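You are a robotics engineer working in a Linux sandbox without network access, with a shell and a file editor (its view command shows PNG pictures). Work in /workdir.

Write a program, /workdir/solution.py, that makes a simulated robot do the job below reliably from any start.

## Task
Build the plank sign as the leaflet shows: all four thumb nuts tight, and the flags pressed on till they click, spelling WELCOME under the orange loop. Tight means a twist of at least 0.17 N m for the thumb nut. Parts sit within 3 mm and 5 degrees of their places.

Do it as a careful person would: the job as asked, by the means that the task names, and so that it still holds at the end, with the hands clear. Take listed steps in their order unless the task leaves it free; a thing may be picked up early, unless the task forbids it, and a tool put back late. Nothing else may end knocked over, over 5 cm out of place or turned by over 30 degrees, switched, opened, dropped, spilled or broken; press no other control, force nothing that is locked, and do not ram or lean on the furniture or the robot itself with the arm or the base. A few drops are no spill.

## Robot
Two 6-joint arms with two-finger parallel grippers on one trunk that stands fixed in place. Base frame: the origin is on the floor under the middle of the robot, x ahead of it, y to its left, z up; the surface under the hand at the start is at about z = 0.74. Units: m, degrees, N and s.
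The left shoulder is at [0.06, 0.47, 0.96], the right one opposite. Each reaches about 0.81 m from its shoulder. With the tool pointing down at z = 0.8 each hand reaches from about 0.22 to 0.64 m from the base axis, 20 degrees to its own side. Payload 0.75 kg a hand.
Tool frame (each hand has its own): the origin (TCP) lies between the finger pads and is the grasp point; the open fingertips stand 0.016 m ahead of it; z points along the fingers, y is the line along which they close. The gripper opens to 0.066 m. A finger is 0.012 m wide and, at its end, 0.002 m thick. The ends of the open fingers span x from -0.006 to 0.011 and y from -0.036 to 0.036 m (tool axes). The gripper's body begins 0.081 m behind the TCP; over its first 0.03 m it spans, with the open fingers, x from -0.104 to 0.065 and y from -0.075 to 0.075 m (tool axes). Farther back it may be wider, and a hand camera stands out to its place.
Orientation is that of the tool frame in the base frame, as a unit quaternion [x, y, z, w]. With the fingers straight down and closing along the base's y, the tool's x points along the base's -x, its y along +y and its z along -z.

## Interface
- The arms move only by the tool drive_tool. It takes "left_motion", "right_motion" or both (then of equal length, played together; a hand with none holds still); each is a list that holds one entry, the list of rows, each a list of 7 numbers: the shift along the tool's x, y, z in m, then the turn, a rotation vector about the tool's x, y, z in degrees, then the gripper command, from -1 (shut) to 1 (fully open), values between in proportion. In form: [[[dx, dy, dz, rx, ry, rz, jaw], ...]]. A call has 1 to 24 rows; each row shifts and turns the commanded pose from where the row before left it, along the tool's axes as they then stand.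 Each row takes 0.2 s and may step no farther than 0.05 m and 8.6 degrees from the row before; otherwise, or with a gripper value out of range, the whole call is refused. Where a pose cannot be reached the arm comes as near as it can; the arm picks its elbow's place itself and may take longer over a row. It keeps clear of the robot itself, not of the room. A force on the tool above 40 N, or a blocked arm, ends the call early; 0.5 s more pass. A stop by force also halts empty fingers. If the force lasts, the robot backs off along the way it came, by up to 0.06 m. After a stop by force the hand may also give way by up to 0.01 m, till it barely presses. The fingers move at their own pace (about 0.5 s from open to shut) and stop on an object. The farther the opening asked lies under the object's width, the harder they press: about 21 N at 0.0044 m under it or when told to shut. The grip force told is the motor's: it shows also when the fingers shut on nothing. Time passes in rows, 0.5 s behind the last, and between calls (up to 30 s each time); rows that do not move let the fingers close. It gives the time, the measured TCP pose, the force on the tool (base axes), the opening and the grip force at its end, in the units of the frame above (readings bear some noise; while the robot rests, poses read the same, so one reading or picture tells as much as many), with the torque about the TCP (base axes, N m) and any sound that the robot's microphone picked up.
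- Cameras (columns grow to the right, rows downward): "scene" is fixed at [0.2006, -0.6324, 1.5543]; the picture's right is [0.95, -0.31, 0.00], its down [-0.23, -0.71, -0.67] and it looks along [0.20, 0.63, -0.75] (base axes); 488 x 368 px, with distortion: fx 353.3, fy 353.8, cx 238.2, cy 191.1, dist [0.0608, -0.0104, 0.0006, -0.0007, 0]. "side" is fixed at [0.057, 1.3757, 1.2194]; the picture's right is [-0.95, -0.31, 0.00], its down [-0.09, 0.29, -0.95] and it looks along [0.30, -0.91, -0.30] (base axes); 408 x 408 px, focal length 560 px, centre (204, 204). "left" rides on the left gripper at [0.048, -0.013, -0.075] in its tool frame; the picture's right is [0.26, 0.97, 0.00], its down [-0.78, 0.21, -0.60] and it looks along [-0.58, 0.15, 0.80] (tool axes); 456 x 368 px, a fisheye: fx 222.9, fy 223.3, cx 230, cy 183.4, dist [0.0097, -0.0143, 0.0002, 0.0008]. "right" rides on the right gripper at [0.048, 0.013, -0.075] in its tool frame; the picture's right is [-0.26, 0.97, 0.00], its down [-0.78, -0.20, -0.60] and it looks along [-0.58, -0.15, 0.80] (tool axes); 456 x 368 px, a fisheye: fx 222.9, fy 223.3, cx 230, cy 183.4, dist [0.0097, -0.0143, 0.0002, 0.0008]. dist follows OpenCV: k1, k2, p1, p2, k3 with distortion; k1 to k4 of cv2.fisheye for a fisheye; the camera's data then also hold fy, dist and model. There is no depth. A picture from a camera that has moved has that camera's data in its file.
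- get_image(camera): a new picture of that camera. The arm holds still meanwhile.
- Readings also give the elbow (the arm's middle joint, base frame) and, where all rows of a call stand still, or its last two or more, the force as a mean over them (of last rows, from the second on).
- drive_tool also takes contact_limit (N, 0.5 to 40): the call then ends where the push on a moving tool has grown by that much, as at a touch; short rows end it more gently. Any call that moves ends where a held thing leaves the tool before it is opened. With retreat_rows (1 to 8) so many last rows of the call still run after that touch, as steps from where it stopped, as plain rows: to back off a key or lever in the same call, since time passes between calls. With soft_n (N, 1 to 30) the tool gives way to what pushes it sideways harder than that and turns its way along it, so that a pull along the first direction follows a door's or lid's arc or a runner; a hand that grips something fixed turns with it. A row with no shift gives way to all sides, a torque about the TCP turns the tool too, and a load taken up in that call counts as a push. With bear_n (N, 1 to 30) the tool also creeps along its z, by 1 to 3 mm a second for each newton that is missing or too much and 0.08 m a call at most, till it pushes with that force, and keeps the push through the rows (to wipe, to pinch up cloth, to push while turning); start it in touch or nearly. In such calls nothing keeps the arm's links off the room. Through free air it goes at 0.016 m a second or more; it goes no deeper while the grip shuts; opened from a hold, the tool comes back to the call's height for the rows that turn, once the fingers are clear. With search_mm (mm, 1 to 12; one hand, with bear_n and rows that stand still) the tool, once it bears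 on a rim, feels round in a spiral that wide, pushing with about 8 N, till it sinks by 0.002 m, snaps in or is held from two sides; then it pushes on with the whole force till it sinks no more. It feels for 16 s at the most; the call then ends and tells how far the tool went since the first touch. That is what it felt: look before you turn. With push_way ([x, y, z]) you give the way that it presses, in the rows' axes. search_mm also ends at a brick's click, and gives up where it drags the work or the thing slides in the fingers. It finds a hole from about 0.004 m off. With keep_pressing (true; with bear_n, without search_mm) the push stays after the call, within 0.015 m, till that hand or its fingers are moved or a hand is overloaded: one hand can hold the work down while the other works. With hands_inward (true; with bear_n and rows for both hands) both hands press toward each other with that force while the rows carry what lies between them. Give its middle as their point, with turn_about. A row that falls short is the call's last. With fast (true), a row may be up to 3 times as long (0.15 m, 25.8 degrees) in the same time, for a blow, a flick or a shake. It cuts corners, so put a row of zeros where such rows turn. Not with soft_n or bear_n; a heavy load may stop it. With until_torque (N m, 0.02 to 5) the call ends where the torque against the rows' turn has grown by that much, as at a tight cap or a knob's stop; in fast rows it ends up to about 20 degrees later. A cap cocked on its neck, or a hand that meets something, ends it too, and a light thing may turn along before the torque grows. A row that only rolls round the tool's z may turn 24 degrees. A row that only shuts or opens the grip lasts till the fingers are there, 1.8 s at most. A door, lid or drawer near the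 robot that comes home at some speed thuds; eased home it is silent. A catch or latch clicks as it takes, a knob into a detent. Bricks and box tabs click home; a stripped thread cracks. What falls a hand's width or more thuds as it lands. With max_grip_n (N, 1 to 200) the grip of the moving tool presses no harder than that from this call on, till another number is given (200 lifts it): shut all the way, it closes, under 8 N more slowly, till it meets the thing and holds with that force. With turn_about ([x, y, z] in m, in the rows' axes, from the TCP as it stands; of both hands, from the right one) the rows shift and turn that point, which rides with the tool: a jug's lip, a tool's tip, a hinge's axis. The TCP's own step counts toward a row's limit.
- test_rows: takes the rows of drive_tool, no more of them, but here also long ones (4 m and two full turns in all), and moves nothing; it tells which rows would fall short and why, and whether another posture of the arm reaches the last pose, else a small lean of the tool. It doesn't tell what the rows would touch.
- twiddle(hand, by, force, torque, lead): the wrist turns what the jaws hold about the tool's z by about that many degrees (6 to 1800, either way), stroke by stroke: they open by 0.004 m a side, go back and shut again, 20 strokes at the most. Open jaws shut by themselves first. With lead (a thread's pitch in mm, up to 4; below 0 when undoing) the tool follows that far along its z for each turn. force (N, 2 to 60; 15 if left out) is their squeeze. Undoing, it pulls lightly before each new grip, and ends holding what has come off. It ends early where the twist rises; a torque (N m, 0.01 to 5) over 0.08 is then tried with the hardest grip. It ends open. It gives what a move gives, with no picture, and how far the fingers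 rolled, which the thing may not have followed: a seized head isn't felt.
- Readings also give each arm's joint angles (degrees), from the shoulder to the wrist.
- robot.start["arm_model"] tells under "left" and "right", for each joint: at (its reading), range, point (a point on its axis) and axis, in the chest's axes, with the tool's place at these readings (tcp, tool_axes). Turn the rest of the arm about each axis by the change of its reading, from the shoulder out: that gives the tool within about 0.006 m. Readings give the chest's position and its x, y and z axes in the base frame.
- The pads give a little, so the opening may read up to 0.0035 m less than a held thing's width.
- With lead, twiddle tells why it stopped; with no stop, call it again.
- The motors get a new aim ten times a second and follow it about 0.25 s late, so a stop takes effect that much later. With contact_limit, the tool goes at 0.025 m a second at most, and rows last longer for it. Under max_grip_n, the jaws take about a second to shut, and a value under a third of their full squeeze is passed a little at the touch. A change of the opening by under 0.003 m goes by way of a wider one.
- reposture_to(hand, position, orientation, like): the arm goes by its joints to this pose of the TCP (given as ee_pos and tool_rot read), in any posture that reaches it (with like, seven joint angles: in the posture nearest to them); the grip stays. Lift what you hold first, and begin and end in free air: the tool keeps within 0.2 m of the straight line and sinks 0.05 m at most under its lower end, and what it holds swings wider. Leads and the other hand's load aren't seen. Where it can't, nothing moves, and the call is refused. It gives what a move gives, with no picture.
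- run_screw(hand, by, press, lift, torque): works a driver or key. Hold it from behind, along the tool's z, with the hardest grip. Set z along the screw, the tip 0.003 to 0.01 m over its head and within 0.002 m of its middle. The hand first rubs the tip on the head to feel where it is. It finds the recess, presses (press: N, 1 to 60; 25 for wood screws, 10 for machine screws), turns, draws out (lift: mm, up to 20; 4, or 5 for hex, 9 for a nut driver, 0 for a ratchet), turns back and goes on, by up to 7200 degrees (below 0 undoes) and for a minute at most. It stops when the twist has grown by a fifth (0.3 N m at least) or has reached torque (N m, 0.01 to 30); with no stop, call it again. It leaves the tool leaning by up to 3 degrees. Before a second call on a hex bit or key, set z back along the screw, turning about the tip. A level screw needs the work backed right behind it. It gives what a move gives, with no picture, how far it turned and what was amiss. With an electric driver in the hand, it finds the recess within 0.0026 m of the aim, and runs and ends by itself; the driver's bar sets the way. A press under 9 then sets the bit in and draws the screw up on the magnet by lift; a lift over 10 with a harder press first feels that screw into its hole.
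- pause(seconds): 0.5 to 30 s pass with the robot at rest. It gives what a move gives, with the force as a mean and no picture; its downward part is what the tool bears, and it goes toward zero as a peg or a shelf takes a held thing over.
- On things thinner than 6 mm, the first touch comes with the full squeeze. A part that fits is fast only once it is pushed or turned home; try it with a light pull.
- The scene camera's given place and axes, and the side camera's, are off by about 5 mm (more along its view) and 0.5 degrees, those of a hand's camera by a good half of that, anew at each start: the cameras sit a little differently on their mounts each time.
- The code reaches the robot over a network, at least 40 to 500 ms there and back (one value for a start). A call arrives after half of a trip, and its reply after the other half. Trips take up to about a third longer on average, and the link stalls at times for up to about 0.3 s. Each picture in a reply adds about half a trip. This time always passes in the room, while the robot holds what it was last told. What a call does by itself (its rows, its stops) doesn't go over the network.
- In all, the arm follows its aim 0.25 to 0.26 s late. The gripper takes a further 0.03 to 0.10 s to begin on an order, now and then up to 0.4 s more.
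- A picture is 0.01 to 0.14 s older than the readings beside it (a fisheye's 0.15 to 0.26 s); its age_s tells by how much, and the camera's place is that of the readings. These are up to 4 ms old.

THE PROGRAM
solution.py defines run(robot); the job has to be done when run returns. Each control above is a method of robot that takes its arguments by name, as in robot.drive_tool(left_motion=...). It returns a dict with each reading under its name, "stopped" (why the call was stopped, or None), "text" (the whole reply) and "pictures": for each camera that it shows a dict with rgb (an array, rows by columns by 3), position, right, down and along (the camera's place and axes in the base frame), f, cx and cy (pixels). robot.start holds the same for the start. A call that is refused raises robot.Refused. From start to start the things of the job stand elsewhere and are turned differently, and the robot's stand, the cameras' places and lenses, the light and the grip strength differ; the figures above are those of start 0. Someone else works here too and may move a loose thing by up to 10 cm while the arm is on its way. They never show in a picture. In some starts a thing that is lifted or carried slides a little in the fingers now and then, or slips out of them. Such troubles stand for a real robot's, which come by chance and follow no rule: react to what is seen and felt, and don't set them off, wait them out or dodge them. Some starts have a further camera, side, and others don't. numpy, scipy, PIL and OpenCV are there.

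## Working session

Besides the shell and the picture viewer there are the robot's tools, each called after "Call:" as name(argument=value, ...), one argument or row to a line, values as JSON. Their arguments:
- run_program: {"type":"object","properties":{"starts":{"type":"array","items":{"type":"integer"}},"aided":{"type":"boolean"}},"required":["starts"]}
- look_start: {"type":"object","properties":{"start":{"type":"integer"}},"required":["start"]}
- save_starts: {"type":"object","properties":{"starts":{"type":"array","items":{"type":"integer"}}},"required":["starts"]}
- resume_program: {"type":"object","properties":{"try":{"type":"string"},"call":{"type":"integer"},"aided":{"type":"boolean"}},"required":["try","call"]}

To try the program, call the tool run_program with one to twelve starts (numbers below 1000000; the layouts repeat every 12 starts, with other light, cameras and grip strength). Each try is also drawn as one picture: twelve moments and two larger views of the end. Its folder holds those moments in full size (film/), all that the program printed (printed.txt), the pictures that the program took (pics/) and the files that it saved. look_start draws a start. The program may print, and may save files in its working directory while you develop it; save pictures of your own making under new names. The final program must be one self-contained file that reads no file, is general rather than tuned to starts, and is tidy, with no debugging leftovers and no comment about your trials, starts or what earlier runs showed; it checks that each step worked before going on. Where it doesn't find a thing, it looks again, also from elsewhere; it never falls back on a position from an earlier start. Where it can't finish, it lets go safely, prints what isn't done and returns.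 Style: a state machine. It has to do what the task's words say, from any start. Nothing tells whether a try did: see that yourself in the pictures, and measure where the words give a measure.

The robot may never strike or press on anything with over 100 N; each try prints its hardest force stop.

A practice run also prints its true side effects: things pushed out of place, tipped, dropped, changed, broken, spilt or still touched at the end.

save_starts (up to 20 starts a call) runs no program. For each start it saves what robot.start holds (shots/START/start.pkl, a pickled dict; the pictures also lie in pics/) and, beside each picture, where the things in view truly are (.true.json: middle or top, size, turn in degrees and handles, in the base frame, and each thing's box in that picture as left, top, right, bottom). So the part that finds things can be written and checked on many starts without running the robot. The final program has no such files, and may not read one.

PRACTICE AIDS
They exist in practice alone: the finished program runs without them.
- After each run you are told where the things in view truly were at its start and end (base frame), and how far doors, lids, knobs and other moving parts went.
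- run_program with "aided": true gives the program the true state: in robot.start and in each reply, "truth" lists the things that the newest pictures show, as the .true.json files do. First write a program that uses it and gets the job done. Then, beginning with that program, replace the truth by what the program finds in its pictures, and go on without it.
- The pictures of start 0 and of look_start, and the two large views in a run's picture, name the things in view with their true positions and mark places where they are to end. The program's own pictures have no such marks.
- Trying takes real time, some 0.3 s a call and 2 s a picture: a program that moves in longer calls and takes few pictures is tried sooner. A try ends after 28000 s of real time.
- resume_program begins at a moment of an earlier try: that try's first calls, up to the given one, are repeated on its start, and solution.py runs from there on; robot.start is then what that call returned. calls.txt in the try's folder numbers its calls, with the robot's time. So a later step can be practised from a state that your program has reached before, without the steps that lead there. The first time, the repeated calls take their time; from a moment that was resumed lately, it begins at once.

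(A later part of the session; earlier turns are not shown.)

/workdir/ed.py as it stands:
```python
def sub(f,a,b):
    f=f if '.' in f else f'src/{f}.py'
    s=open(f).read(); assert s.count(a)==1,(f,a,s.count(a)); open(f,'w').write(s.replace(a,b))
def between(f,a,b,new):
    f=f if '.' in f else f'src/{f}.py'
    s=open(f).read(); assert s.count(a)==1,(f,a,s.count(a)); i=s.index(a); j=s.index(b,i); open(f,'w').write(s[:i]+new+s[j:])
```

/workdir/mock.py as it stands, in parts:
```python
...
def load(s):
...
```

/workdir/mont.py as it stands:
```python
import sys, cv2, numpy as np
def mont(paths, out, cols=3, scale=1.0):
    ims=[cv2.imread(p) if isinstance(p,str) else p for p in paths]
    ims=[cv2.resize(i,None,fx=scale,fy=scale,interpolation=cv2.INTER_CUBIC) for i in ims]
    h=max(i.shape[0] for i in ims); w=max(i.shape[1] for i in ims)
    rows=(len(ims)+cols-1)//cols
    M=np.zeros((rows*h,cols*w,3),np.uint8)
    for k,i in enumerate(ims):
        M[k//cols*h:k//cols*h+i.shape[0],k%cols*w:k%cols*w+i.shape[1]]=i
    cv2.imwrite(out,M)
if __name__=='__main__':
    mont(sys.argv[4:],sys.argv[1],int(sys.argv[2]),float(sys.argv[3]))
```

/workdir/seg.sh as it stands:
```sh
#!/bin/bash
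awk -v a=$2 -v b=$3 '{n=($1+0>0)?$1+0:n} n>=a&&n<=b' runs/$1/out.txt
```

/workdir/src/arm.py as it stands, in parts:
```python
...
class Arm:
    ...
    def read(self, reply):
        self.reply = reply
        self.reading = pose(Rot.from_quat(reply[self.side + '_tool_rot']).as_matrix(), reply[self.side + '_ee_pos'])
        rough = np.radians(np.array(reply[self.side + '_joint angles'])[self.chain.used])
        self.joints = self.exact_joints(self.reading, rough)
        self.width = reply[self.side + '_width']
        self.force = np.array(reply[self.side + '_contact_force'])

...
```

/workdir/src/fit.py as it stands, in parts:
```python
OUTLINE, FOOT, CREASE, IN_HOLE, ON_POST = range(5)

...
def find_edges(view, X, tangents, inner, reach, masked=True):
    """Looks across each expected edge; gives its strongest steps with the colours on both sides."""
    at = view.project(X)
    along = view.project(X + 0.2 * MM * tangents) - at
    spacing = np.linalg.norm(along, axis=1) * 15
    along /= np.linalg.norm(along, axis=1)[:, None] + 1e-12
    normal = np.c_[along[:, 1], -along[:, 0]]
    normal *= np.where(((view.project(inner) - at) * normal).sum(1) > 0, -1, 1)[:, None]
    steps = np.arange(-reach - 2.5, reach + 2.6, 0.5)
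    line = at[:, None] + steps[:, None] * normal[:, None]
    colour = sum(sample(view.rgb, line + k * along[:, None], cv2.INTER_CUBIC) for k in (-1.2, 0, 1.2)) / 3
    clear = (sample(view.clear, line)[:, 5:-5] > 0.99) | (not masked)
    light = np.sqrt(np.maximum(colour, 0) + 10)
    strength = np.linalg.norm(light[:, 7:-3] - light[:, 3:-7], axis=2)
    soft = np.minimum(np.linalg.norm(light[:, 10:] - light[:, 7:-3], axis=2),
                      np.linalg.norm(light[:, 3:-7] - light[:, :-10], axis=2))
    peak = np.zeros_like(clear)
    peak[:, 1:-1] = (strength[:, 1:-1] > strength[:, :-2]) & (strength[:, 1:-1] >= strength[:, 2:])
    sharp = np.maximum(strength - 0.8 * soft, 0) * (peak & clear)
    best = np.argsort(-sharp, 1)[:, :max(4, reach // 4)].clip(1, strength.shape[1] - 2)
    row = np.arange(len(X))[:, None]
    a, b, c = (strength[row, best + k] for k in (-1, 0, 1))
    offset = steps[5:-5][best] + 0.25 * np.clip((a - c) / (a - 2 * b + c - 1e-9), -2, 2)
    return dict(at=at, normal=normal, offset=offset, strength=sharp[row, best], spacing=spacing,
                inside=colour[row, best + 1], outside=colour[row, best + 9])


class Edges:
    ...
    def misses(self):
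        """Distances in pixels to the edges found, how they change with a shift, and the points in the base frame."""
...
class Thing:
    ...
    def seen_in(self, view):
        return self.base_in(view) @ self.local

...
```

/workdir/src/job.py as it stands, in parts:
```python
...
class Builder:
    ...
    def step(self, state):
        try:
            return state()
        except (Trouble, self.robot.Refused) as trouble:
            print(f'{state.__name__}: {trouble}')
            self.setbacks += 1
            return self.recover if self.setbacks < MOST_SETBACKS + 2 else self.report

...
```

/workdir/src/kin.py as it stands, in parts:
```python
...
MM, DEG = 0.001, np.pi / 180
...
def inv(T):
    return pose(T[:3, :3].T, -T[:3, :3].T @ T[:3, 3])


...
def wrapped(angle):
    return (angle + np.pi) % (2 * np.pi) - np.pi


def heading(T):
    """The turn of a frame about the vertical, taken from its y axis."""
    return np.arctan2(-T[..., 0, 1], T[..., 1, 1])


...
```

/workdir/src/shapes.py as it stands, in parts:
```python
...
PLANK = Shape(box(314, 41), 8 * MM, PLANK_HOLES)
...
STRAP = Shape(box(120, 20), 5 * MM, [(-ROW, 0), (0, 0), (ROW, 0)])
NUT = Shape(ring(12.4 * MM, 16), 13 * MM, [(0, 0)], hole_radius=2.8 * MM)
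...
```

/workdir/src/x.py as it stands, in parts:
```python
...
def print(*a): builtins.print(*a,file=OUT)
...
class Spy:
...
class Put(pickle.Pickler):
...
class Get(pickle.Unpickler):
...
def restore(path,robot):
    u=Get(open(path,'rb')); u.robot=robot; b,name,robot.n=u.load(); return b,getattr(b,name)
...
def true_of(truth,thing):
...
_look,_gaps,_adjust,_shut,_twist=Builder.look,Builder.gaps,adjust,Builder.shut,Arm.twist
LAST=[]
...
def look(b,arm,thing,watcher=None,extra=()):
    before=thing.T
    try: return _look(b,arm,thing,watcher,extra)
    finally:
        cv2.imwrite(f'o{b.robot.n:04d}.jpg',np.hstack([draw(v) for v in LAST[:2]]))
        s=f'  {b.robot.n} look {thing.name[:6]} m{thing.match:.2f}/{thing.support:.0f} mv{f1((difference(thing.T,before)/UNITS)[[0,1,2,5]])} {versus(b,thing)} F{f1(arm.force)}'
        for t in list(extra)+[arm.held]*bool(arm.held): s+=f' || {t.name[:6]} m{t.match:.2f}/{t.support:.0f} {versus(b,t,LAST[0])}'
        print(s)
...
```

View /workdir/v/a.png

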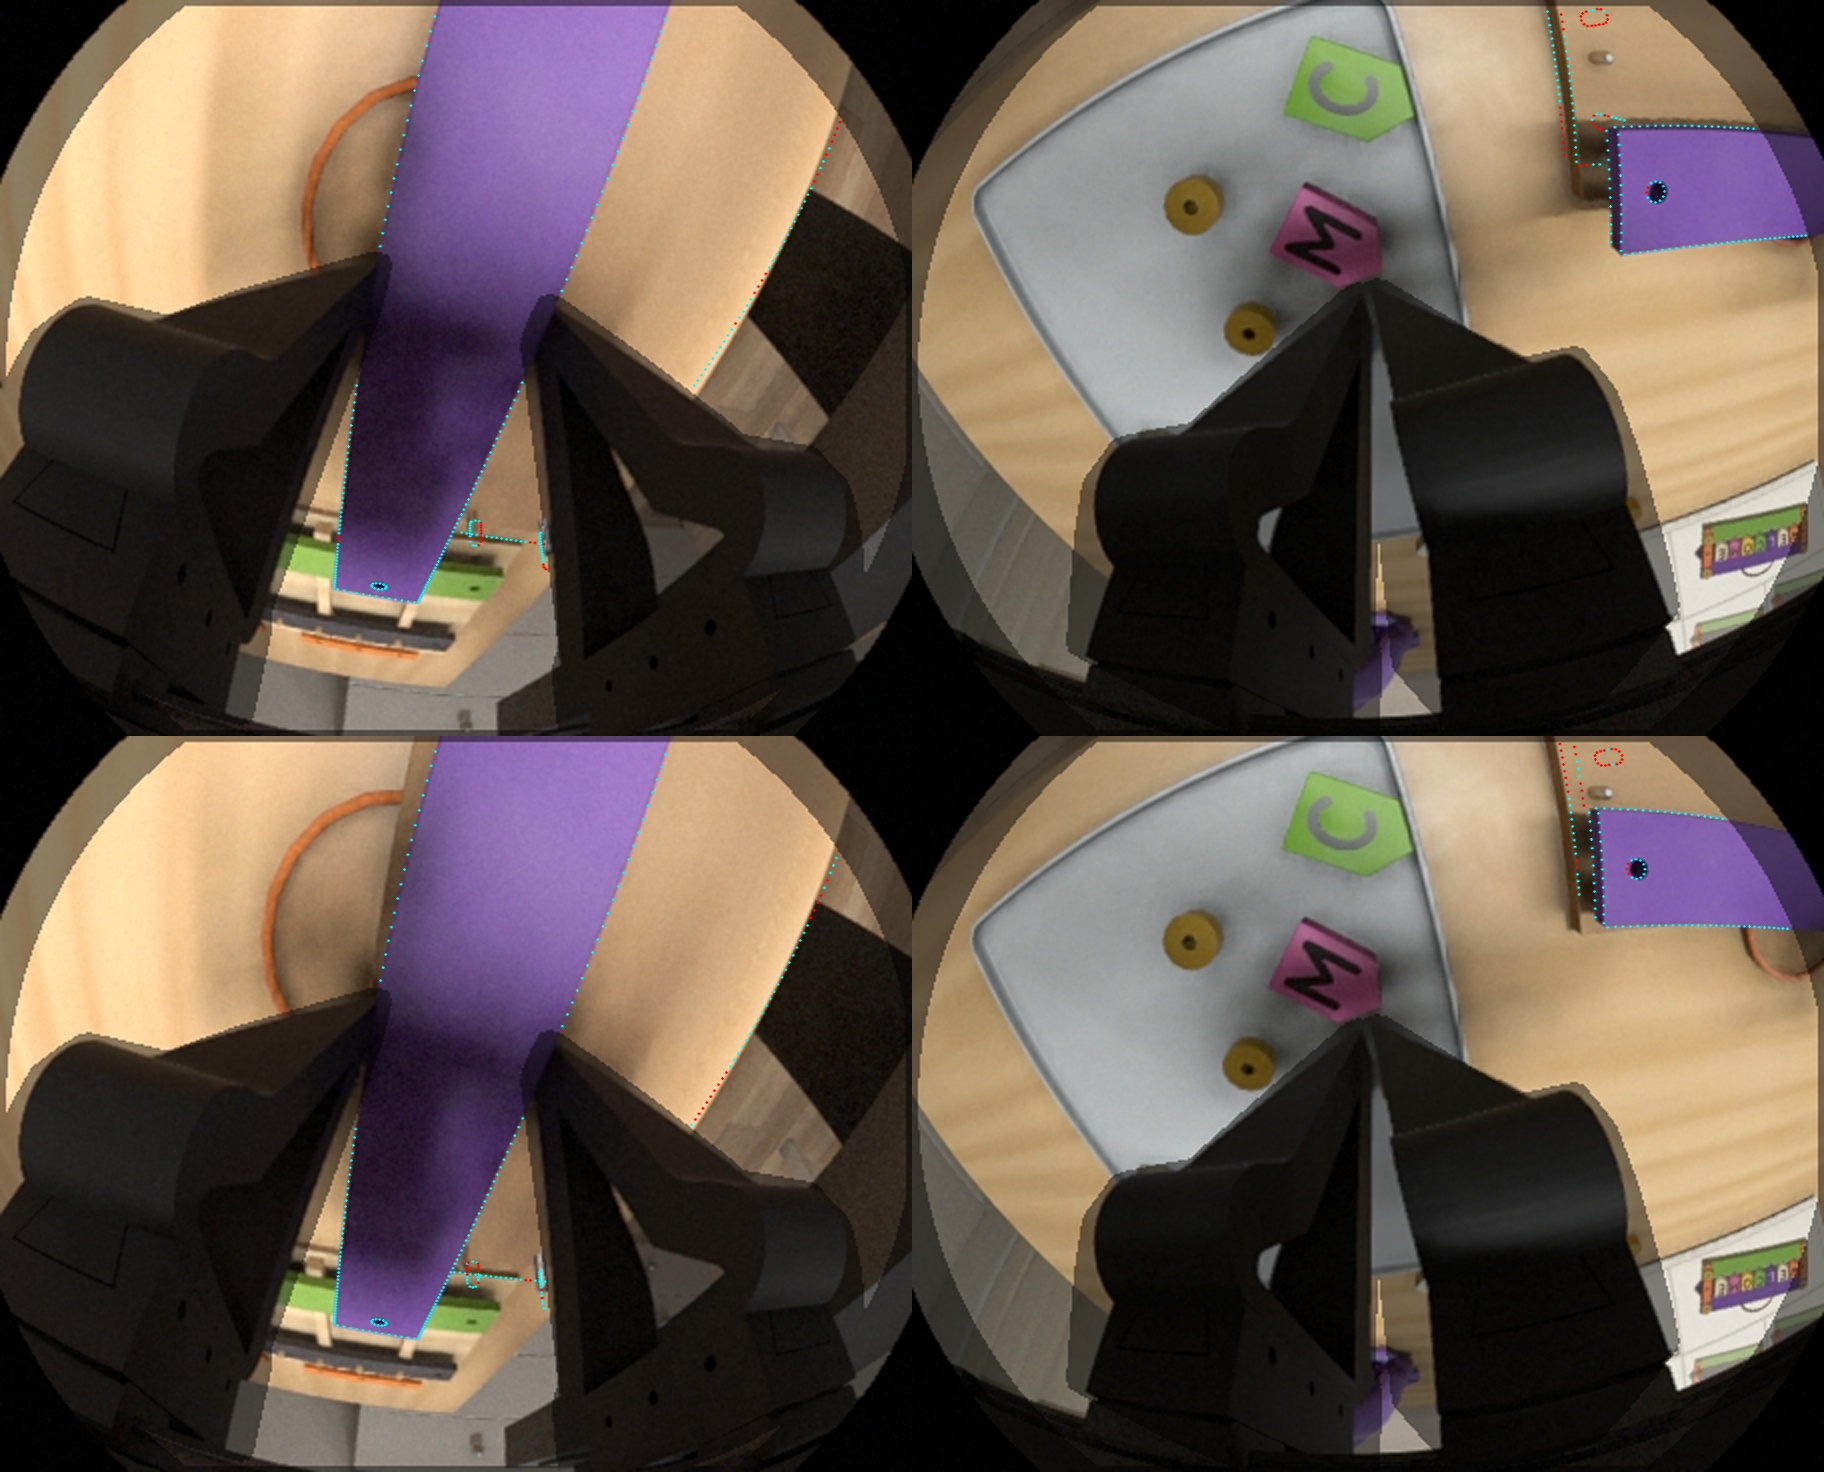

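```bash
cd /workdir && sh(){ ./seg.sh "$@" | sed -E 's/look board m([0-9.]+)[^|]*F/\1 F/; s/ +/ /g; s/ hand .*//' | tr '\n' ' ' | sed -E 's/ ([0-9]+ (t=|[01]\.|look))/\n\1/g' | cut -c1-190; echo; }; sh 022_start3 42 44; sh 022_start3 168 271; sh 022_start3 493 620; sh 022_start5 599 680
```

```text
42 t=69 CHOOSE
42 t=69 MAKE_WAY
42 t=69 FETCH M right tilt 8 open 16 cost 4.6 from [335.7 35.9 751.8] to [340.7 -145.8 756.0] relay 
44 look M m0.13/54 mv[1.1 -4.8 1.5 -1.4] err[59.5 -2.5 1.3 3.7] F[-0.4 -0.1 3.2] fetch: the M is not where it was
44 t=103 RECOVER 


168 0.92 F[0.7 0.5 -7.2]
168 t=369 CHOOSE
168 t=369 FETCH purple plank left tilt 0 open 16 cost 0.2 from [437.7 388.7 763.1] to [407.8 90.5 759.2] mount 
171 look purple m1.00/140 mv[1.7 -0.0 0.5 -0.1] err[1.4 -0.3 -0.5 0.3] F[-7.4 1.8 2.4] 
181 look purple m1.00/135 mv[0.0 0.1 0.1 0.0] err[1.5 -0.2 -0.4 0.3] F[11.1 -1.8 -5.2] 
191 look purple m1.00/136 mv[0.3 0.1 0.1 -0.0] err[1.7 -0.1 -0.3 0.3] F[-2.8 0.9 -6.0]  shut 39.5 of 41.0 F[6.2 -0.4 -0.4]
201 t=412 PRESENT 
205 0.95 F[2.2 -2.1 4.6] || purple m0.98/180 err[-0.1 0.4 0.3 -0.6] trueoff[0.4 3.5 46.0 1.0] tilt 2  gaps [0.3 2.9 49.0] [0.3 4.9 43.6]
205 t=421 THREAD 
208 0.96 F[2.8 -2.2 3.1] || purple m0.99/184 err[-0.3 0.2 0.3 -0.6] trueoff[-1.6 2.5 31.0 1.0] tilt 2  gaps [-1.8 1.7 35.3] [-1.9 3.7 27.3] 
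215 0.91 F[-4.2 4.7 -4.6] || purple m0.99/186 err[-0.4 0.4 -0.7 -0.0] trueoff[2.4 -0.5 32.0 0.0] tilt 2  gaps [2.0 -0.1 35.2] [1.9 -0.2 27.5] 
222 0.93 F[6.7 -6.2 -6.7] || purple m0.98/185 err[-0.9 0.2 -1.0 0.1] trueoff[1.3 -1.5 32.0 0.0] tilt 2  gaps [0.5 -1.5 35.4] [0.4 -1.2 26.6] 
230 0.91 F[-2.1 0.7 2.0] || purple m0.98/185 err[-0.7 0.2 -0.6 -0.8] trueoff[1.3 -1.5 31.0 1.0] tilt 2  gaps [0.7 -1.8 34.8] [0.6 -0.9 26.0] 
235 0.91 F[8.8 -7.7 -6.2] || purple m0.98/185 err[-0.2 -0.1 -0.7 -0.9] trueoff[0.4 -0.5 31.0 1.0] tilt 2  gaps [0.2 -0.8 34.5] [0.1 -0.4 26.0] 
244 0.91 F[-3.9 3.4 3.0] || purple m0.99/179 err[-0.2 1.2 0.2 -0.1] trueoff[0.3 -1.5 17.0 1.0] tilt 3  gaps [0.3 -2.5 22.7] [0.1 2.0 11.7] 
255 0.92 F[-5.0 7.7 2.1] || purple m0.98/186 err[0.5 0.8 -0.2 -0.6] trueoff[-0.7 -1.5 19.0 1.0] tilt 2  gaps [-0.0 -1.7 25.2] [-0.3 0.4 12.4] 
265 0.93 F[-8.4 9.6 2.8] || purple m0.98/190 err[0.2 1.4 -0.0 0.2] trueoff[0.3 -1.5 20.0 0.0] tilt 2  gaps [0.7 -0.5 25.3] [0.5 0.4 14.7] 
271 0.91 F[-0.3 -0.1 2.9] || purple m1.00/178 err[-1.2 0.9 0.3 0.0] trueoff[0.7 -0.5 10.0 0.0] tilt 2  gaps [-0.4 0.3 15.0] [-0.5 0.5 5.6]
271 t=528 LOWER 


493 0.75 F[8.5 -11.7 -3.9] || green m0.97/214 err[0.2 -1.0 0.3 0.3] trueoff[0.8 -0.6 0.0 0.0] tilt 0 done: green plank
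493 t=882 CHOOSE
493 t=882 FETCH strap left tilt 0 open 16 cost 0.7 from [528.9 515.5 759.6] to [367.7 226.6 766.2] mount 
496 look strap m1.00/115 mv[-1.6 0.1 0.4 -0.1] err[-0.6 0.6 -0.5 0.4] F[-11.6 -1.0 1.0] 
506 look strap m1.00/115 mv[0.1 -0.3 0.3 0.0] err[-0.5 0.3 -0.1 0.4] F[-2.1 0.0 -6.0] 
516 look strap m1.00/115 mv[-0.3 0.2 -0.1 0.0] err[-0.8 0.5 -0.2 0.4] F[4.2 0.6 -3.4] 
526 look strap m1.00/115 mv[0.1 -0.0 0.1 -0.0] err[-0.7 0.5 -0.1 0.4] F[-4.9 -0.5 -3.4]  shut 18.8 of 20.0 F[4.0 0.7 -0.7]
536 t=936 PRESENT 
538 0.00 F[-0.5 1.3 4.5] || strap m0.95/83 err[-3.3 1.4 2.2 -1.0] trueoff[-2.7 2.6 34.5 2.0] tilt 2  gaps [-6.8 4.0 36.7] [-5.3 4.0 36.7]
538 t=941 THREAD 
540 0.00 F[2.7 -2.2 4.2] || strap m0.97/82 err[-3.3 0.3 1.9 -0.8] trueoff[3.3 2.4 16.5 1.0] tilt 1  gaps [-0.1 2.7 18.3] [0.1 2.7 18.5] 
543 0.00 F[7.9 -6.1 -5.3] || strap m0.97/82 err[-3.1 -0.4 2.8 -1.0] trueoff[3.2 -0.6 16.5 1.0] tilt 1  gaps [0.1 -1.0 19.0] [0.1 -1.0 19.6] 
549 0.00 F[-0.7 0.5 15.0] || strap m0.97/81 err[-1.4 0.7 -0.2 -0.7] trueoff[8.2 1.2 13.5 0.0] tilt 5  gaps [7.3 2.0 13.5] [6.3 2.0 13.1] 
551 0.00 F[8.5 -7.7 -6.4] || strap m0.97/81 err[-3.1 0.2 2.5 -0.8] trueoff[5.1 -1.7 19.5 1.0] tilt 4  gaps [1.9 -1.4 21.7] [2.2 -1.4 22.3] 
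555 0.00 F[6.1 -5.3 -4.9] || strap m0.96/81 err[-3.9 -0.1 1.8 -0.7] trueoff[4.2 0.4 15.5 1.0] tilt 3  gaps [0.0 0.3 17.2] [0.5 0.3 17.4] 
560 0.00 F[-0.7 0.7 18.4] || strap m0.96/81 err[-1.2 0.2 -1.0 -0.8] trueoff[6.3 3.3 14.5 1.0] tilt 2  gaps [5.0 3.5 13.8] [5.3 3.5 13.1] 
562 0.00 F[7.2 -4.9 -7.6] || strap m0.96/80 err[-3.8 0.2 2.6 -0.7] trueoff[4.2 -0.6 18.5 1.0] tilt 2  gaps [0.1 -0.4 20.4] [0.6 -0.4 21.8] 
565 0.00 F[8.3 -5.6 -4.0] || strap m0.93/80 err[-3.6 0.0 1.5 -0.8] trueoff[4.2 0.4 16.5 1.0] tilt 2  gaps [0.5 0.4 17.6] [0.8 0.4 18.4] 
568 0.00 F[-2.1 3.9 18.6] || strap m0.97/80 err[-1.8 0.7 0.2 -0.5] trueoff[6.2 0.3 14.5 1.0] tilt 1  gaps [4.0 1.0 14.8] [4.7 1.0 14.6] 
570 0.00 F[7.5 -6.4 -7.0] || strap m0.96/80 err[-1.9 0.3 0.5 -0.7] trueoff[5.2 0.3 18.5 1.0] tilt 1  gaps [3.1 0.6 19.0] [3.5 0.6 19.1] 
576 0.00 F[7.4 -6.1 -5.1] || strap m0.96/80 err[-4.2 0.2 1.7 -0.9] trueoff[3.2 0.4 17.5 1.0] tilt 1  gaps [-1.0 0.6 19.0] [-0.9 0.6 19.4] 
581 0.00 F[-1.8 3.3 21.2] || strap m0.95/80 err[-0.3 -0.0 -0.0 -0.8] trueoff[3.3 3.4 13.5 1.0] tilt 10  gaps [2.9 3.4 14.0] [3.2 3.4 12.9] 
583 0.00 F[8.4 -6.7 -7.8] || strap m0.94/80 err[-0.8 -0.7 1.2 -0.8] trueoff[3.2 1.4 17.5 1.0] tilt 10  gaps [2.3 0.7 18.6] [2.5 0.7 18.8] 
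589 0.00 F[2.7 -2.1 -6.2] || strap m0.92/80 err[-0.6 -0.7 0.8 -0.3] trueoff[1.2 1.5 16.5 1.0] tilt 8  gaps [0.2 0.8 17.4] [1.1 0.8 17.2] 
598 0.00 F[3.9 -3.0 -3.4] || strap m0.92/80 err[-0.6 -0.1 0.8 -0.1] trueoff[2.2 0.4 17.5 0.0] tilt 8  gaps [1.7 0.3 18.3] [1.5 0.3 18.2] 
607 0.00 F[5.4 -3.7 -2.7] || strap m0.93/80 err[-0.5 -0.5 0.9 -0.2] trueoff[2.2 -0.6 16.5 0.0] tilt 8  gaps [1.8 -1.0 17.2] [1.6 -1.0 17.5] 
616 0.00 F[-0.6 0.5 -3.0] || strap m0.94/80 err[-0.2 -0.5 0.1 -0.2] trueoff[3.3 2.4 18.5 0.0] tilt 8  gaps [3.2 1.9 19.0] [2.9 1.9 18.3] 


599 0.89 F[-8.2 6.1 1.5] || strap m0.97/115 err[0.3 0.4 2.1 0.5] trueoff[-0.7 -0.1 -0.5 -1.0] tilt 0 done: strap
599 t=958 CHOOSE
599 t=958 FETCH nut right tilt 0 open 16 cost 0.2 from [395.9 -181.3 757.5] to [396.8 -57.1 780.7] mount 
602 look nut m0.87/28 mv[0.7 -0.1 -0.4 -0.0] err[-0.4 2.6 0.6 0.0] F[-3.9 -3.4 2.8] 
604 look nut m0.97/29 mv[-0.3 0.3 0.4 0.0] err[-0.7 2.9 1.0 0.0] F[2.0 1.9 4.8]  shut 23.6 of 24.8 F[4.9 5.1 0.0]
607 t=971 PRESENT 
610 1.00 F[0.6 0.9 4.0] || nut m0.68/20 err[0.3 -2.2 2.1 0.0] trueoff[-1.4 3.6 31.5 0.0] tilt 0  gaps [-1.1 1.4 33.6] [-1.1 1.4 33.6]
610 t=977 THREAD 
612 1.00 F[-0.2 -0.5 3.5] || nut m0.87/20 err[0.7 -2.2 3.0 0.0] trueoff[-3.4 3.4 9.5 0.0] tilt 1  gaps [-2.7 1.2 12.5] [-2.7 1.2 12.5] 
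616 1.00 F[3.8 5.0 -4.8] || nut m0.80/20 err[0.5 -2.4 2.1 0.0] trueoff[-0.3 2.7 11.5 0.0] tilt 0  gaps [0.2 0.3 13.6] [0.2 0.3 13.6] 
621 1.00 F[-2.8 -0.9 10.4] || nut m0.86/19 err[0.3 -0.3 2.9 0.0] trueoff[0.8 -0.8 5.5 0.0] tilt 0  gaps [1.1 -1.1 8.4] [1.1 -1.1 8.4] 
623 1.00 F[12.1 16.1 -8.8] || nut m0.72/19 err[0.2 -0.4 0.5 0.0] trueoff[0.8 -0.8 7.5 0.0] tilt 0  gaps [1.0 -1.2 8.0] [1.0 -1.2 8.0] 
631 1.00 F[10.0 11.9 -5.6] || nut m0.78/20 err[0.0 -0.5 2.4 0.0] trueoff[-0.3 0.1 12.5 0.0] tilt 1  gaps [-0.3 -0.5 14.9] [-0.3 -0.5 14.9] 
636 1.00 F[0.1 -0.6 9.7] || nut m0.85/19 err[-0.3 -1.4 3.0 0.0] trueoff[1.7 0.3 5.5 0.0] tilt 0  gaps [1.5 -1.1 8.5] [1.5 -1.1 8.5] 
638 1.00 F[10.4 12.8 -6.4] || nut m0.86/19 err[0.6 -0.8 0.8 0.0] trueoff[0.6 -0.4 8.5 0.0] tilt 0  gaps [1.2 -1.2 9.3] [1.2 -1.2 9.3] 
646 1.00 F[3.6 5.3 -5.3] || nut m0.80/19 err[1.1 -1.7 3.0 0.0] trueoff[-1.6 1.3 10.5 0.0] tilt 0  gaps [-0.5 -0.4 13.5] [-0.5 -0.4 13.5] 
651 1.00 F[0.0 0.9 10.8] || nut m0.84/19 err[-0.5 -1.8 2.5 0.0] trueoff[1.5 0.7 5.5 0.0] tilt 0  gaps [0.9 -1.2 8.0] [0.9 -1.2 8.0] 
653 1.00 F[11.8 16.5 -9.7] || nut m0.86/19 err[-0.2 -0.1 0.7 0.0] trueoff[1.4 -1.0 7.5 0.0] tilt 0  gaps [1.2 -1.1 8.2] [1.2 -1.1 8.2] 
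662 1.00 F[5.5 6.1 -5.7] || nut m0.88/19 err[0.7 -1.3 1.9 0.0] trueoff[-1.8 0.6 10.5 0.0] tilt 1  gaps [-1.1 -0.7 12.4] [-1.1 -0.7 12.4] 
669 1.00 F[-0.6 0.0 -5.9] || nut m0.79/19 err[0.5 -0.8 2.3 0.0] trueoff[-0.8 0.7 10.5 0.0] tilt 1  gaps [-0.3 -0.1 12.8] [-0.3 -0.1 12.8] 
674 1.00 F[-3.9 -4.1 12.0] || nut m0.90/19 err[1.7 -2.1 3.3 0.0] trueoff[0.2 0.9 5.5 0.0] tilt 0  gaps [1.9 -1.2 8.8] [1.9 -1.2 8.8] 
676 1.00 F[11.0 13.3 -6.5] || nut m0.80/19 err[-0.0 -1.1 2.6 0.0] trueoff[1.0 0.4 8.5 0.0] tilt 0  gaps [0.9 -0.7 11.1] [0.9 -0.7 11.1] 
```

```bash
cd /workdir && python3 mont.py v/a.png 2 1 runs/022_start3/o0543.jpg runs/022_start3/o0549.jpg runs/022_start5/o0616.jpg runs/022_start5/o0621.jpg; ./seg.sh 022_start3 538 549 | cut -c1-120;  ./seg.sh 022_start5 610 621 | cut -c1-120
```

```text
  538 look board m0.00/0 mv[-0.3 -2.9 -0.1 0.5] err[-0.4 -3.5 -0.1 0.4] F[-0.5 1.3 4.5] || strap m0.95/83 err[-3.3 1.4 2
      gaps [-6.8 4.0 36.7] [-5.3 4.0 36.7] hand [-1.4 -0.0 -5.0 -0.9 0.9 -1.1] w18.8
538 t=941 THREAD
  540 look board m0.00/0 mv[0.2 0.2 -0.1 -0.0] err[-0.2 -3.4 -0.2 0.4] F[2.7 -2.2 4.2] || strap m0.97/82 err[-3.3 0.3 1.
      gaps [-0.1 2.7 18.3] [0.1 2.7 18.5] hand [-1.4 -0.1 -5.1 -1.7 0.9 -0.9] w18.8
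  543 look board m0.00/0 mv[0.6 -0.3 -0.0 0.0] err[0.3 -3.7 -0.2 0.4] F[7.9 -6.1 -5.3] || strap m0.97/82 err[-3.1 -0.4 2
      gaps [0.1 -1.0 19.0] [0.1 -1.0 19.6] hand [-1.3 -0.1 -5.2 -1.5 1.0 -0.9] w18.8
  549 look board m0.00/0 mv[-0.5 2.0 1.5 0.2] err[-0.1 -1.6 1.2 0.6] F[-0.7 0.5 15.0] || strap m0.97/81 err[-1.4 0.7 -0.
      gaps [7.3 2.0 13.5] [6.3 2.0 13.1] hand [-1.3 -0.3 -8.5 -3.4 2.0 -0.1] w18.8
  610 look board m1.00/8 mv[-0.8 -0.3 -2.5 0.0] err[-4.8 2.3 -1.3 0.4] F[0.6 0.9 4.0] || nut m0.68/20 err[0.3 -2.2 2.1 0
      gaps [-1.1 1.4 33.6] [-1.1 1.4 33.6] hand [0.9 -0.3 0.0 -0.0 -0.0 0.0] w23.6
610 t=977 THREAD
  612 look board m1.00/8 mv[0.3 -0.2 -0.6 -0.0] err[-4.5 2.1 -2.0 0.4] F[-0.2 -0.5 3.5] || nut m0.87/20 err[0.7 -2.2 3.0
      gaps [-2.7 1.2 12.5] [-2.7 1.2 12.5] hand [0.9 -0.2 -0.1 -0.1 -0.0 0.0] w23.6
  616 look board m1.00/8 mv[0.0 0.2 0.9 -0.0] err[-4.5 2.3 -1.1 0.3] F[3.8 5.0 -4.8] || nut m0.80/20 err[0.5 -2.4 2.1 0.
      gaps [0.2 0.3 13.6] [0.2 0.3 13.6] hand [0.9 0.1 0.0 -0.0 -0.1 -0.0] w23.6
  621 look board m1.00/8 mv[-0.4 -1.2 0.1 -0.4] err[-3.9 2.5 -1.0 1.0] F[-2.8 -0.9 10.4] || nut m0.86/19 err[0.3 -0.3 2.
      gaps [1.1 -1.1 8.4] [1.1 -1.1 8.4] hand [1.1 0.1 -1.3 -0.1 -0.1 -0.0] w23.0
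```

View /workdir/v/a.png

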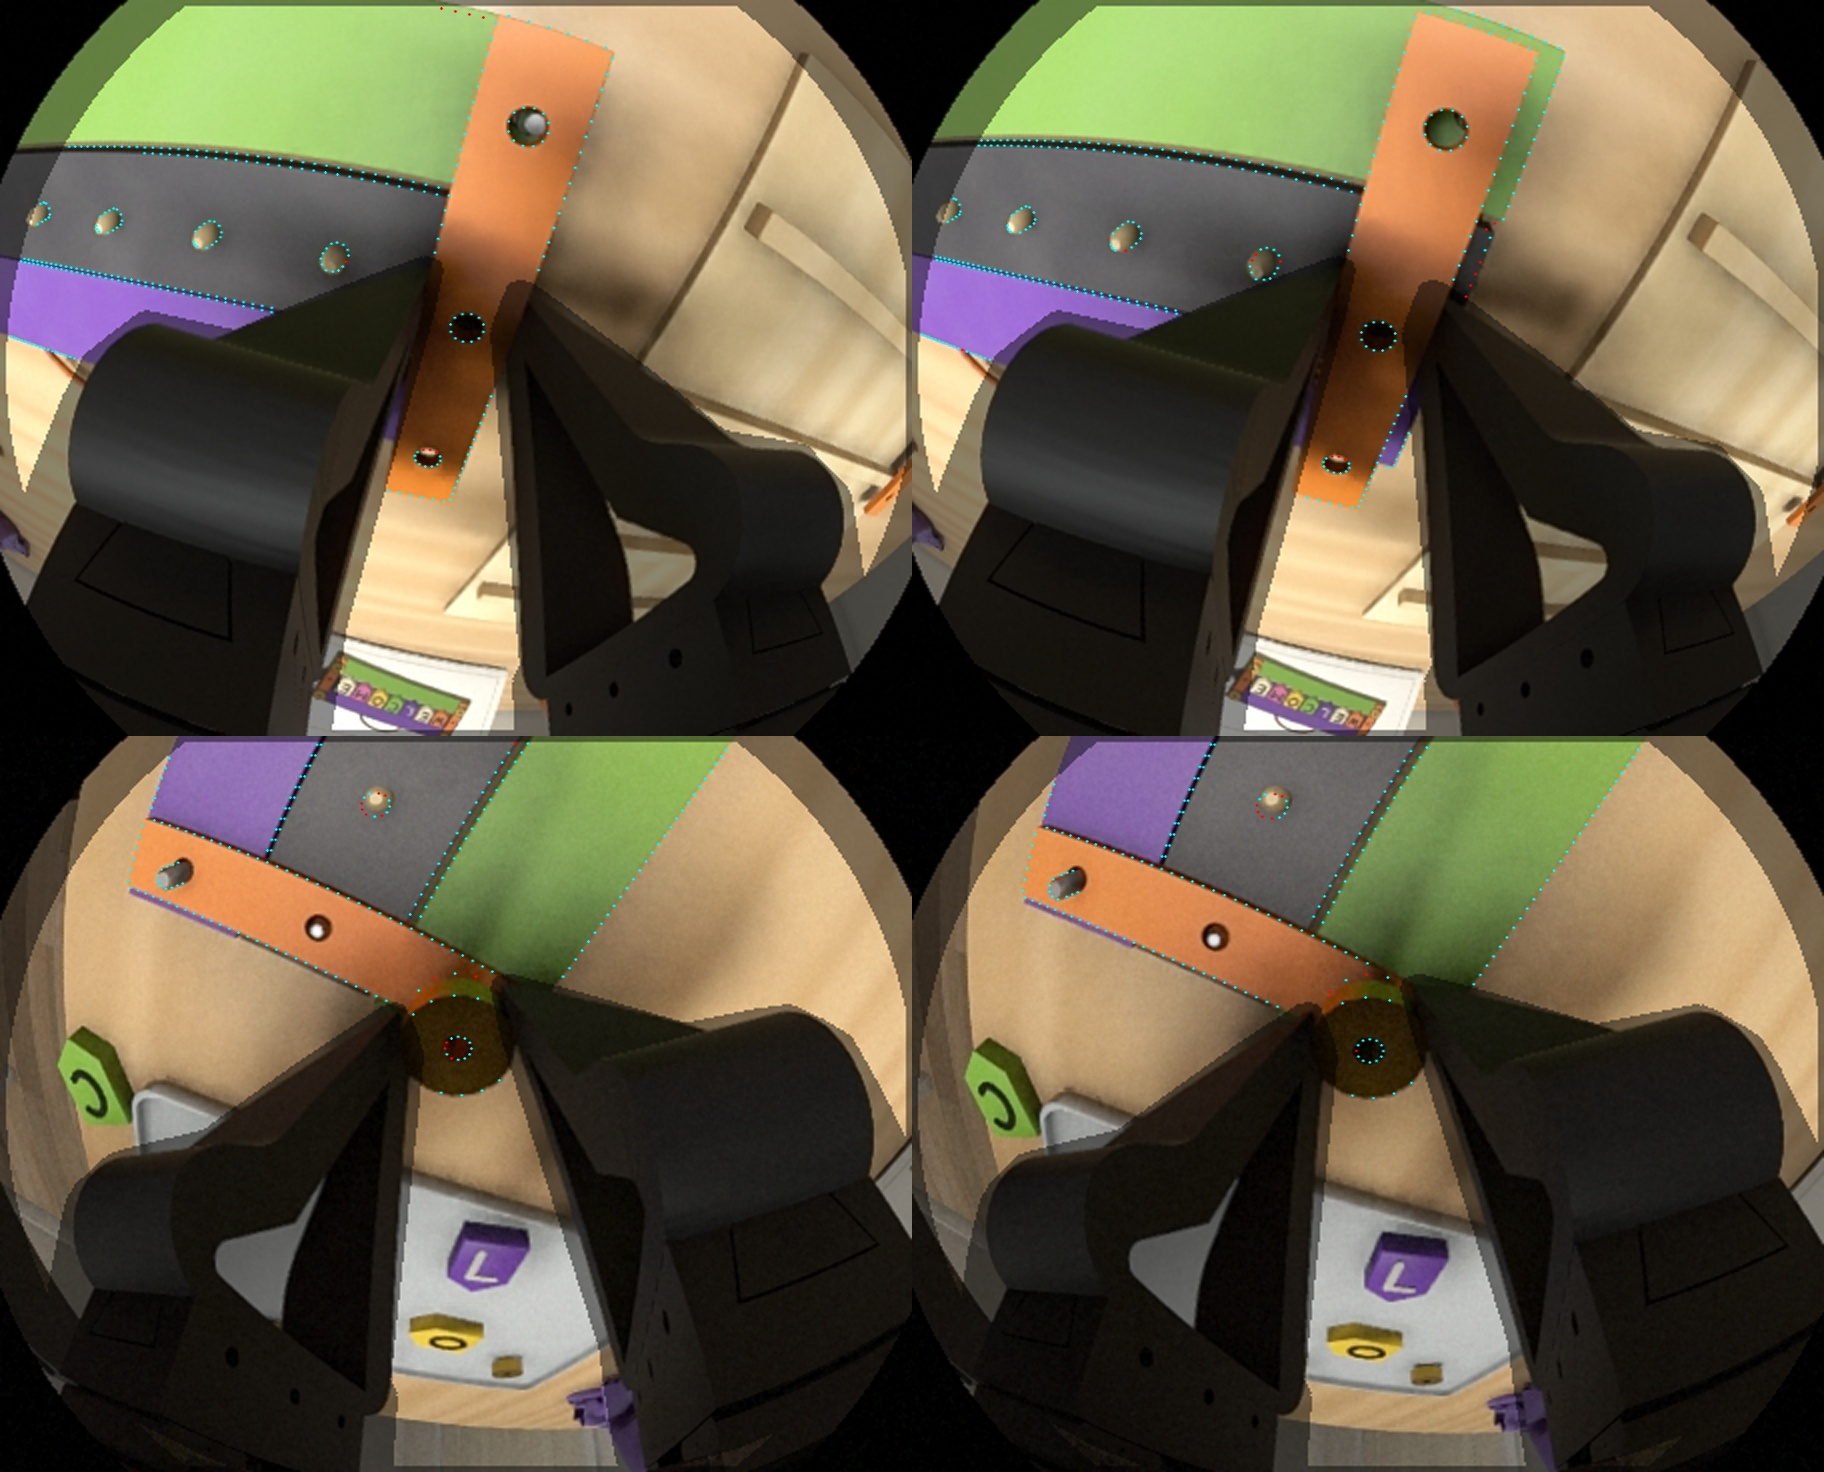

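```bash
cd /workdir && python3 - <<'E'
from ed import *
sub('x',"""    before=thing.T
    try: return""","""    before=thing.T; import io; buf=io.BytesIO(); Put(buf).dump((b,arm,thing,watcher,extra)); k=len(b.robot.log)
    try: return""")
sub('x',"""        cv2.imwrite(f'o{b.robot.n""","""        pickle.dump((buf.getvalue(),[l['reply'] for l in b.robot.log[k:]]),open(f'k{b.robot.n:04d}.pkl','wb'))
        cv2.imwrite(f'o{b.robot.n""")
E
cat > redo.py <<'E'
# replays a run's states from its logs to write the look cases
exec(open('dev.py').read()); exec(open('src/x.py').read())
class Tape:
    Refused=KeyError; start={}
    def __init__(s,log): s.log=list(log)
    def __getattr__(s,n): return lambda **k: s.log.pop(0)['reply']
OUT=open('/dev/null','w')
for d in sys.argv[1:]:
    os.chdir('/workdir/'+d)
    for l in sorted(glob.glob('l*.pkl')):
        if any(x in l for x in('survey','recover')): continue
        r=Spy(Tape(pickle.load(open(l,'rb')))); b,state=restore('c'+l[1:],r); b.step(state)
E
export OMP_NUM_THREADS=1; time (python3 redo.py runs/022_start1 runs/022_start6 & python3 redo.py runs/022_start3 runs/022_start5; wait); ls runs/022*/k* | wc -l; python3 -c "
import pickle;print(pickle.load(open('runs/022_start5/k0621.pkl','rb'))[1][0]['truth'][:2])"
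```

```text
363
[{'name': 'sign backing board', 'centre': [0.349, 0.088, 0.758], 'size': [0.31, 0.161, 0.036], 'yaw': 84.0, 'tilt': 0, 'foot_top_z': [0.74, 0.776]}, {'name': 'purple plank', 'centre': [0.327, 0.09, 0.758], 'size': [0.314, 0.041, 0.008], 'yaw': 84.0, 'tilt': 0, 'foot_top_z': [0.754, 0.762]}]
real	0m53.491s
user	1m30.922s
sys	0m2.425s
```

```bash
cd /workdir && cat > cases.py <<'E'
exec(open('dev.py').read()); exec(open('src/x.py').read()); import io
from builtins import print
class Tape:
    Refused=KeyError; start={}
    def __init__(s,log): s.log=list(log)
    def __getattr__(s,n): return lambda **k: s.log.pop(0)
def case(path):
    blob,pics=pickle.load(open(path,'rb')); u=Get(io.BytesIO(blob)); u.robot=Spy(Tape(pics)); u.robot.truth=pics[-1].get('truth'); return u.load()
def run_case(path):
    b,arm,thing,watcher,extra=case(path); ok=True
    try: _look(b,arm,thing,watcher,extra)
    except Trouble: ok=False
    return b,arm,thing,extra,ok
def error(b,thing,view):
    r=true_of(b.robot.truth,thing); rb=true_of(b.robot.truth,b.scene.board)
    if not r or not rb: return np.full(4,np.nan)
    T,U=inv(b.scene.board.T)@thing.seen_in(view),inv(rb[1])@r[1]; sym={PLANK:2,STRAP:2,NUT:0}.get(thing.shape,1)
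    return np.r_[(T-U)[:3,3]/MM,wrapped((heading(T)-heading(U))*sym)/sym/DEG if sym else 0]
def pick(run,a,b): return [p for p in sorted(glob.glob(f'runs/{run}/k*.pkl')) if a<=int(p[-8:-4])<=b]
E
cat > w9.py <<'E'
exec(open('cases.py').read())
from collections import defaultdict
for run,a,z in (('022_start3',538,680),('022_start5',455,600),('022_start5',610,714),('022_start6',205,240)):
    R=defaultdict(list); E=[]
    for p in pick(run,a,z)[::2]:
        b,arm,thing,extra,ok=run_case(p)
        if not arm.held: continue
        E.append(error(b,arm.held,LAST[0]))
        for v in LAST:
          for g in v.groups:
            r,slope,world=g.misses(); n=np.linalg.norm(slope,axis=1); m=g.miss/n/MM
            for P,k,mm,px in zip(g.P,g.kind,m,g.miss):
                if abs(px)>2.5: continue
                if k==ON_POST:
                    post=min(g.thing.shape.posts,key=lambda q:np.hypot(q[0]-P[0],q[1]-P[1])); d=P[:2]-post[:2]
                    key=f'post{abs(post[0])/MM:.0f}'+('out' if d[0]*np.sign(post[0]+1e-9)>1.5*MM else 'in' if d[0]*np.sign(post[0]+1e-9)<-1.5*MM else 'y')
                elif k==IN_HOLE: key='hole'
                else:
                    side=(P[:2]@g.thing.shape.normals.T-g.thing.shape.offsets).argmax(); nn=g.thing.shape.normals[side]
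                    key=['outl','foot','crease'][k]+('' if g.thing.shape is NUT else 'X' if abs(nn[0])>.9 else 'Y')
                R[g.thing.name[:3]+('H' if g.thing is arm.held else ''),key].append(mm)
    print(run,'err',np.nanmean(E,0),np.nanstd(E,0),len(E))
    print('  ','; '.join(f'{k[0]} {k[1]} {np.median(v):.2f}({len(v)})' for k,v in sorted(R.items()) if len(v)>25))
E
OMP_NUM_THREADS=1 python3 w9.py
```

```text
022_start3 err [-1.5 -0.5  0.9 -0.4] [1.2 0.9 1.  0.5] 14
   bla creaseY 0.05(428); bla outlY 0.16(699); bla post0in -0.02(42); bla post0y -0.02(144); bla post110in -0.27(50); bla post110out 0.27(70); bla post110y 0.02(71); bla post37out 0.10(42); bla post37y -0.06(171); bla post73in -0.08(42); bla post73out 0.19(69); bla post73y -0.11(84); gre outlX -0.05(130); gre outlY 0.01(618); pur creaseY 0.05(658); pur outlX -0.01(53); pur outlY 0.05(422); strH hole -0.05(504); strH outlX -0.01(155); strH outlY 0.02(631)
022_start5 err [-0.8 -1.1  0.8 -0. ] [1.4 0.7 1.  0.4] 10
   bla outlY 0.03(497); bla post110in 0.03(38); bla post110out 0.07(34); bla post110y 0.19(31); bla post37out -0.05(36); bla post37y -0.04(94); bla post73in -0.05(29); bla post73out 0.13(41); bla post73y 0.09(68); gre creaseY 0.01(108); gre outlY 0.00(101); pur outlY -0.02(119); strH hole -0.09(353); strH outlX 0.02(108); strH outlY -0.01(521)
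022_start5 err [ 0.2 -1.1  2.2  0. ] [0.5 0.8 0.8 0. ] 12
   bla outlY 0.15(330); bla post110in -0.33(44); bla post110out -0.37(46); bla post110y 0.08(42); boa post144in 0.07(47); boa post144out -0.17(60); gre outlY 0.01(556); nutH crease 0.01(38); nutH foot 0.16(42); nutH hole 0.30(144); nutH outl 0.03(48); pur creaseY 0.01(122); pur outlY -0.07(52); str outlX -0.12(72); str outlY 0.09(766)
022_start6 err [-2.1 -0.1 -0.1 -0. ] [0.2 0.3 0.4 0.1] 3
   blaH hole -0.18(72); blaH outlX -0.40(39); blaH outlY 0.03(548); blaH post110y -0.05(66); blaH post37y -0.07(39); blaH post73y -0.08(33); boa creaseX -0.41(51); boa footX 0.29(98); boa outlY 0.05(171); boa post144in -0.16(41); boa post144out 0.53(41); boa post144y 0.10(161); pur outlX 0.23(52); pur outlY 0.06(216)
```

```bash
cd /workdir && python3 - <<'E'
from ed import *
sub('fit',"""    a, b, c = (strength[row, best + k] for k in (-1, 0, 1))
    offset = steps[5:-5][best] + 0.25 * np.clip((a - c) / (a - 2 * b + c - 1e-9), -2, 2)
""","""    lin = (np.maximum(colour, 0) + 10) ** GAMMA
    rise = np.linalg.norm(lin[:, 7:-3] - lin[:, 3:-7], axis=2)
    a, b, c = (rise[row, best + k] for k in (-1, 0, 1))
    offset = steps[5:-5][best] + 0.25 * np.clip((a - c) / np.minimum(a - 2 * b + c, -1e-9), -3, 3)
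""")
sub('fit',"OUTLINE, FOOT,","GAMMA = 0.5\nOUTLINE, FOOT,")
E
cat > w10.py <<'E'
exec(open('cases.py').read())
sets=(('022_start3',538,600),('022_start5',455,600),('022_start5',610,714),('022_start6',205,240),('022_start3',205,271),('022_start5',353,400),('022_start3',396,487))
for GAMMA in map(float,sys.argv[1:]):
  s=f'{GAMMA}'
  for run,a,z in sets:
    E=[];M=[]
    for p in pick(run,a,z)[:16:2]:
        b,arm,thing,extra,ok=run_case(p)
        if not arm.held: continue
        E.append(error(b,arm.held,LAST[0])); M+= [np.concatenate([g.miss for g in LAST[0].groups])]
    M=np.concatenate(M); s+=f'\n  {run} {arm.held and arm.held.name} {np.nanmean(E,0)} {np.nanstd(E,0)} med {np.median(np.abs(M)):.3f}'
  print(s)
E
export OMP_NUM_THREADS=1; python3 w10.py .5 1.5 > v/m1.txt & python3 w10.py 1 2.2 > v/m2.txt; wait; cat v/m1.txt v/m2.txt
```

```text
0.5
  022_start3 strap [-2.1  0.1  1.2 -0.8] [1.2 0.6 1.2 0.2] med 0.131
  022_start5 None [-1.5 -0.7  0.9  0.2] [1.  0.5 1.1 0.3] med 0.161
  022_start5 nut [ 0.3 -1.3  2.   0. ] [0.4 0.8 0.9 0. ] med 0.225
  022_start6 black plank [-2.1 -0.1 -0.1 -0. ] [0.2 0.3 0.4 0.1] med 0.225
  022_start3 purple plank [-0.2  0.7 -0.1 -0.3] [0.3 0.5 0.4 0.4] med 0.168
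  022_start5 black plank [ 1.3  0.2 -1.3  0.2] [1.5 0.3 0.4 0.3] med 0.235
  022_start3 green plank [ 0.1 -1.7  1.2 -0.2] [0.5 0.3 0.4 0.3] med 0.148
1.5
  022_start3 strap [-2.1 -0.   1.3 -0.7] [1.3 0.6 1.3 0.2] med 0.145
  022_start5 None [-1.6 -0.9  1.2  0.2] [1.1 0.5 1.3 0.3] med 0.136
  022_start5 nut [ 0.6 -1.3  2.6  0. ] [0.4 0.7 1.  0. ] med 0.242
  022_start6 black plank [-2.2 -0.1 -0.2 -0. ] [0.1 0.3 0.3 0.1] med 0.197
  022_start3 purple plank [-0.5  0.4 -0.4 -0.3] [0.4 0.4 0.5 0.3] med 0.143
  022_start5 black plank [ 1.   0.1 -1.1  0.1] [1.5 0.4 0.4 0.3] med 0.173
  022_start3 green plank [-0.  -1.9  1.2 -0.2] [0.4 0.3 0.5 0.3] med 0.142
1.0
  022_start3 strap [-2.1  0.1  1.3 -0.7] [1.2 0.6 1.3 0.2] med 0.128
  022_start5 None [-1.6 -0.8  1.1  0.2] [1.  0.5 1.2 0.3] med 0.130
  022_start5 nut [ 0.4 -1.3  2.3  0. ] [0.5 0.7 1.  0. ] med 0.223
  022_start6 black plank [-2.2 -0.1 -0.2 -0. ] [0.2 0.3 0.3 0.1] med 0.214
  022_start3 purple plank [-0.4  0.5 -0.3 -0.3] [0.3 0.4 0.4 0.3] med 0.141
  022_start5 black plank [ 1.   0.1 -1.2  0.1] [1.6 0.4 0.4 0.3] med 0.202
  022_start3 green plank [ 0.1 -1.8  1.2 -0.2] [0.5 0.3 0.5 0.3] med 0.140
2.2
  022_start3 strap [-2.2 -0.2  1.4 -0.7] [1.4 0.5 1.6 0.2] med 0.192
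  022_start5 None [-1.6 -1.   1.4  0.2] [1.2 0.5 1.4 0.3] med 0.220
  022_start5 nut [ 0.6 -1.3  2.9  0. ] [0.5 0.7 1.2 0. ] med 0.262
  022_start6 black plank [-2.1 -0.1 -0.2 -0. ] [0.1 0.3 0.2 0. ] med 0.234
  022_start3 purple plank [-0.5  0.2 -0.5 -0.3] [0.4 0.3 0.5 0.3] med 0.177
  022_start5 black plank [ 1.   0.  -0.9  0.1] [1.7 0.4 0.4 0.3] med 0.219
  022_start3 green plank [-0.2 -2.   1.2 -0.3] [0.4 0.3 0.4 0.4] med 0.153
```

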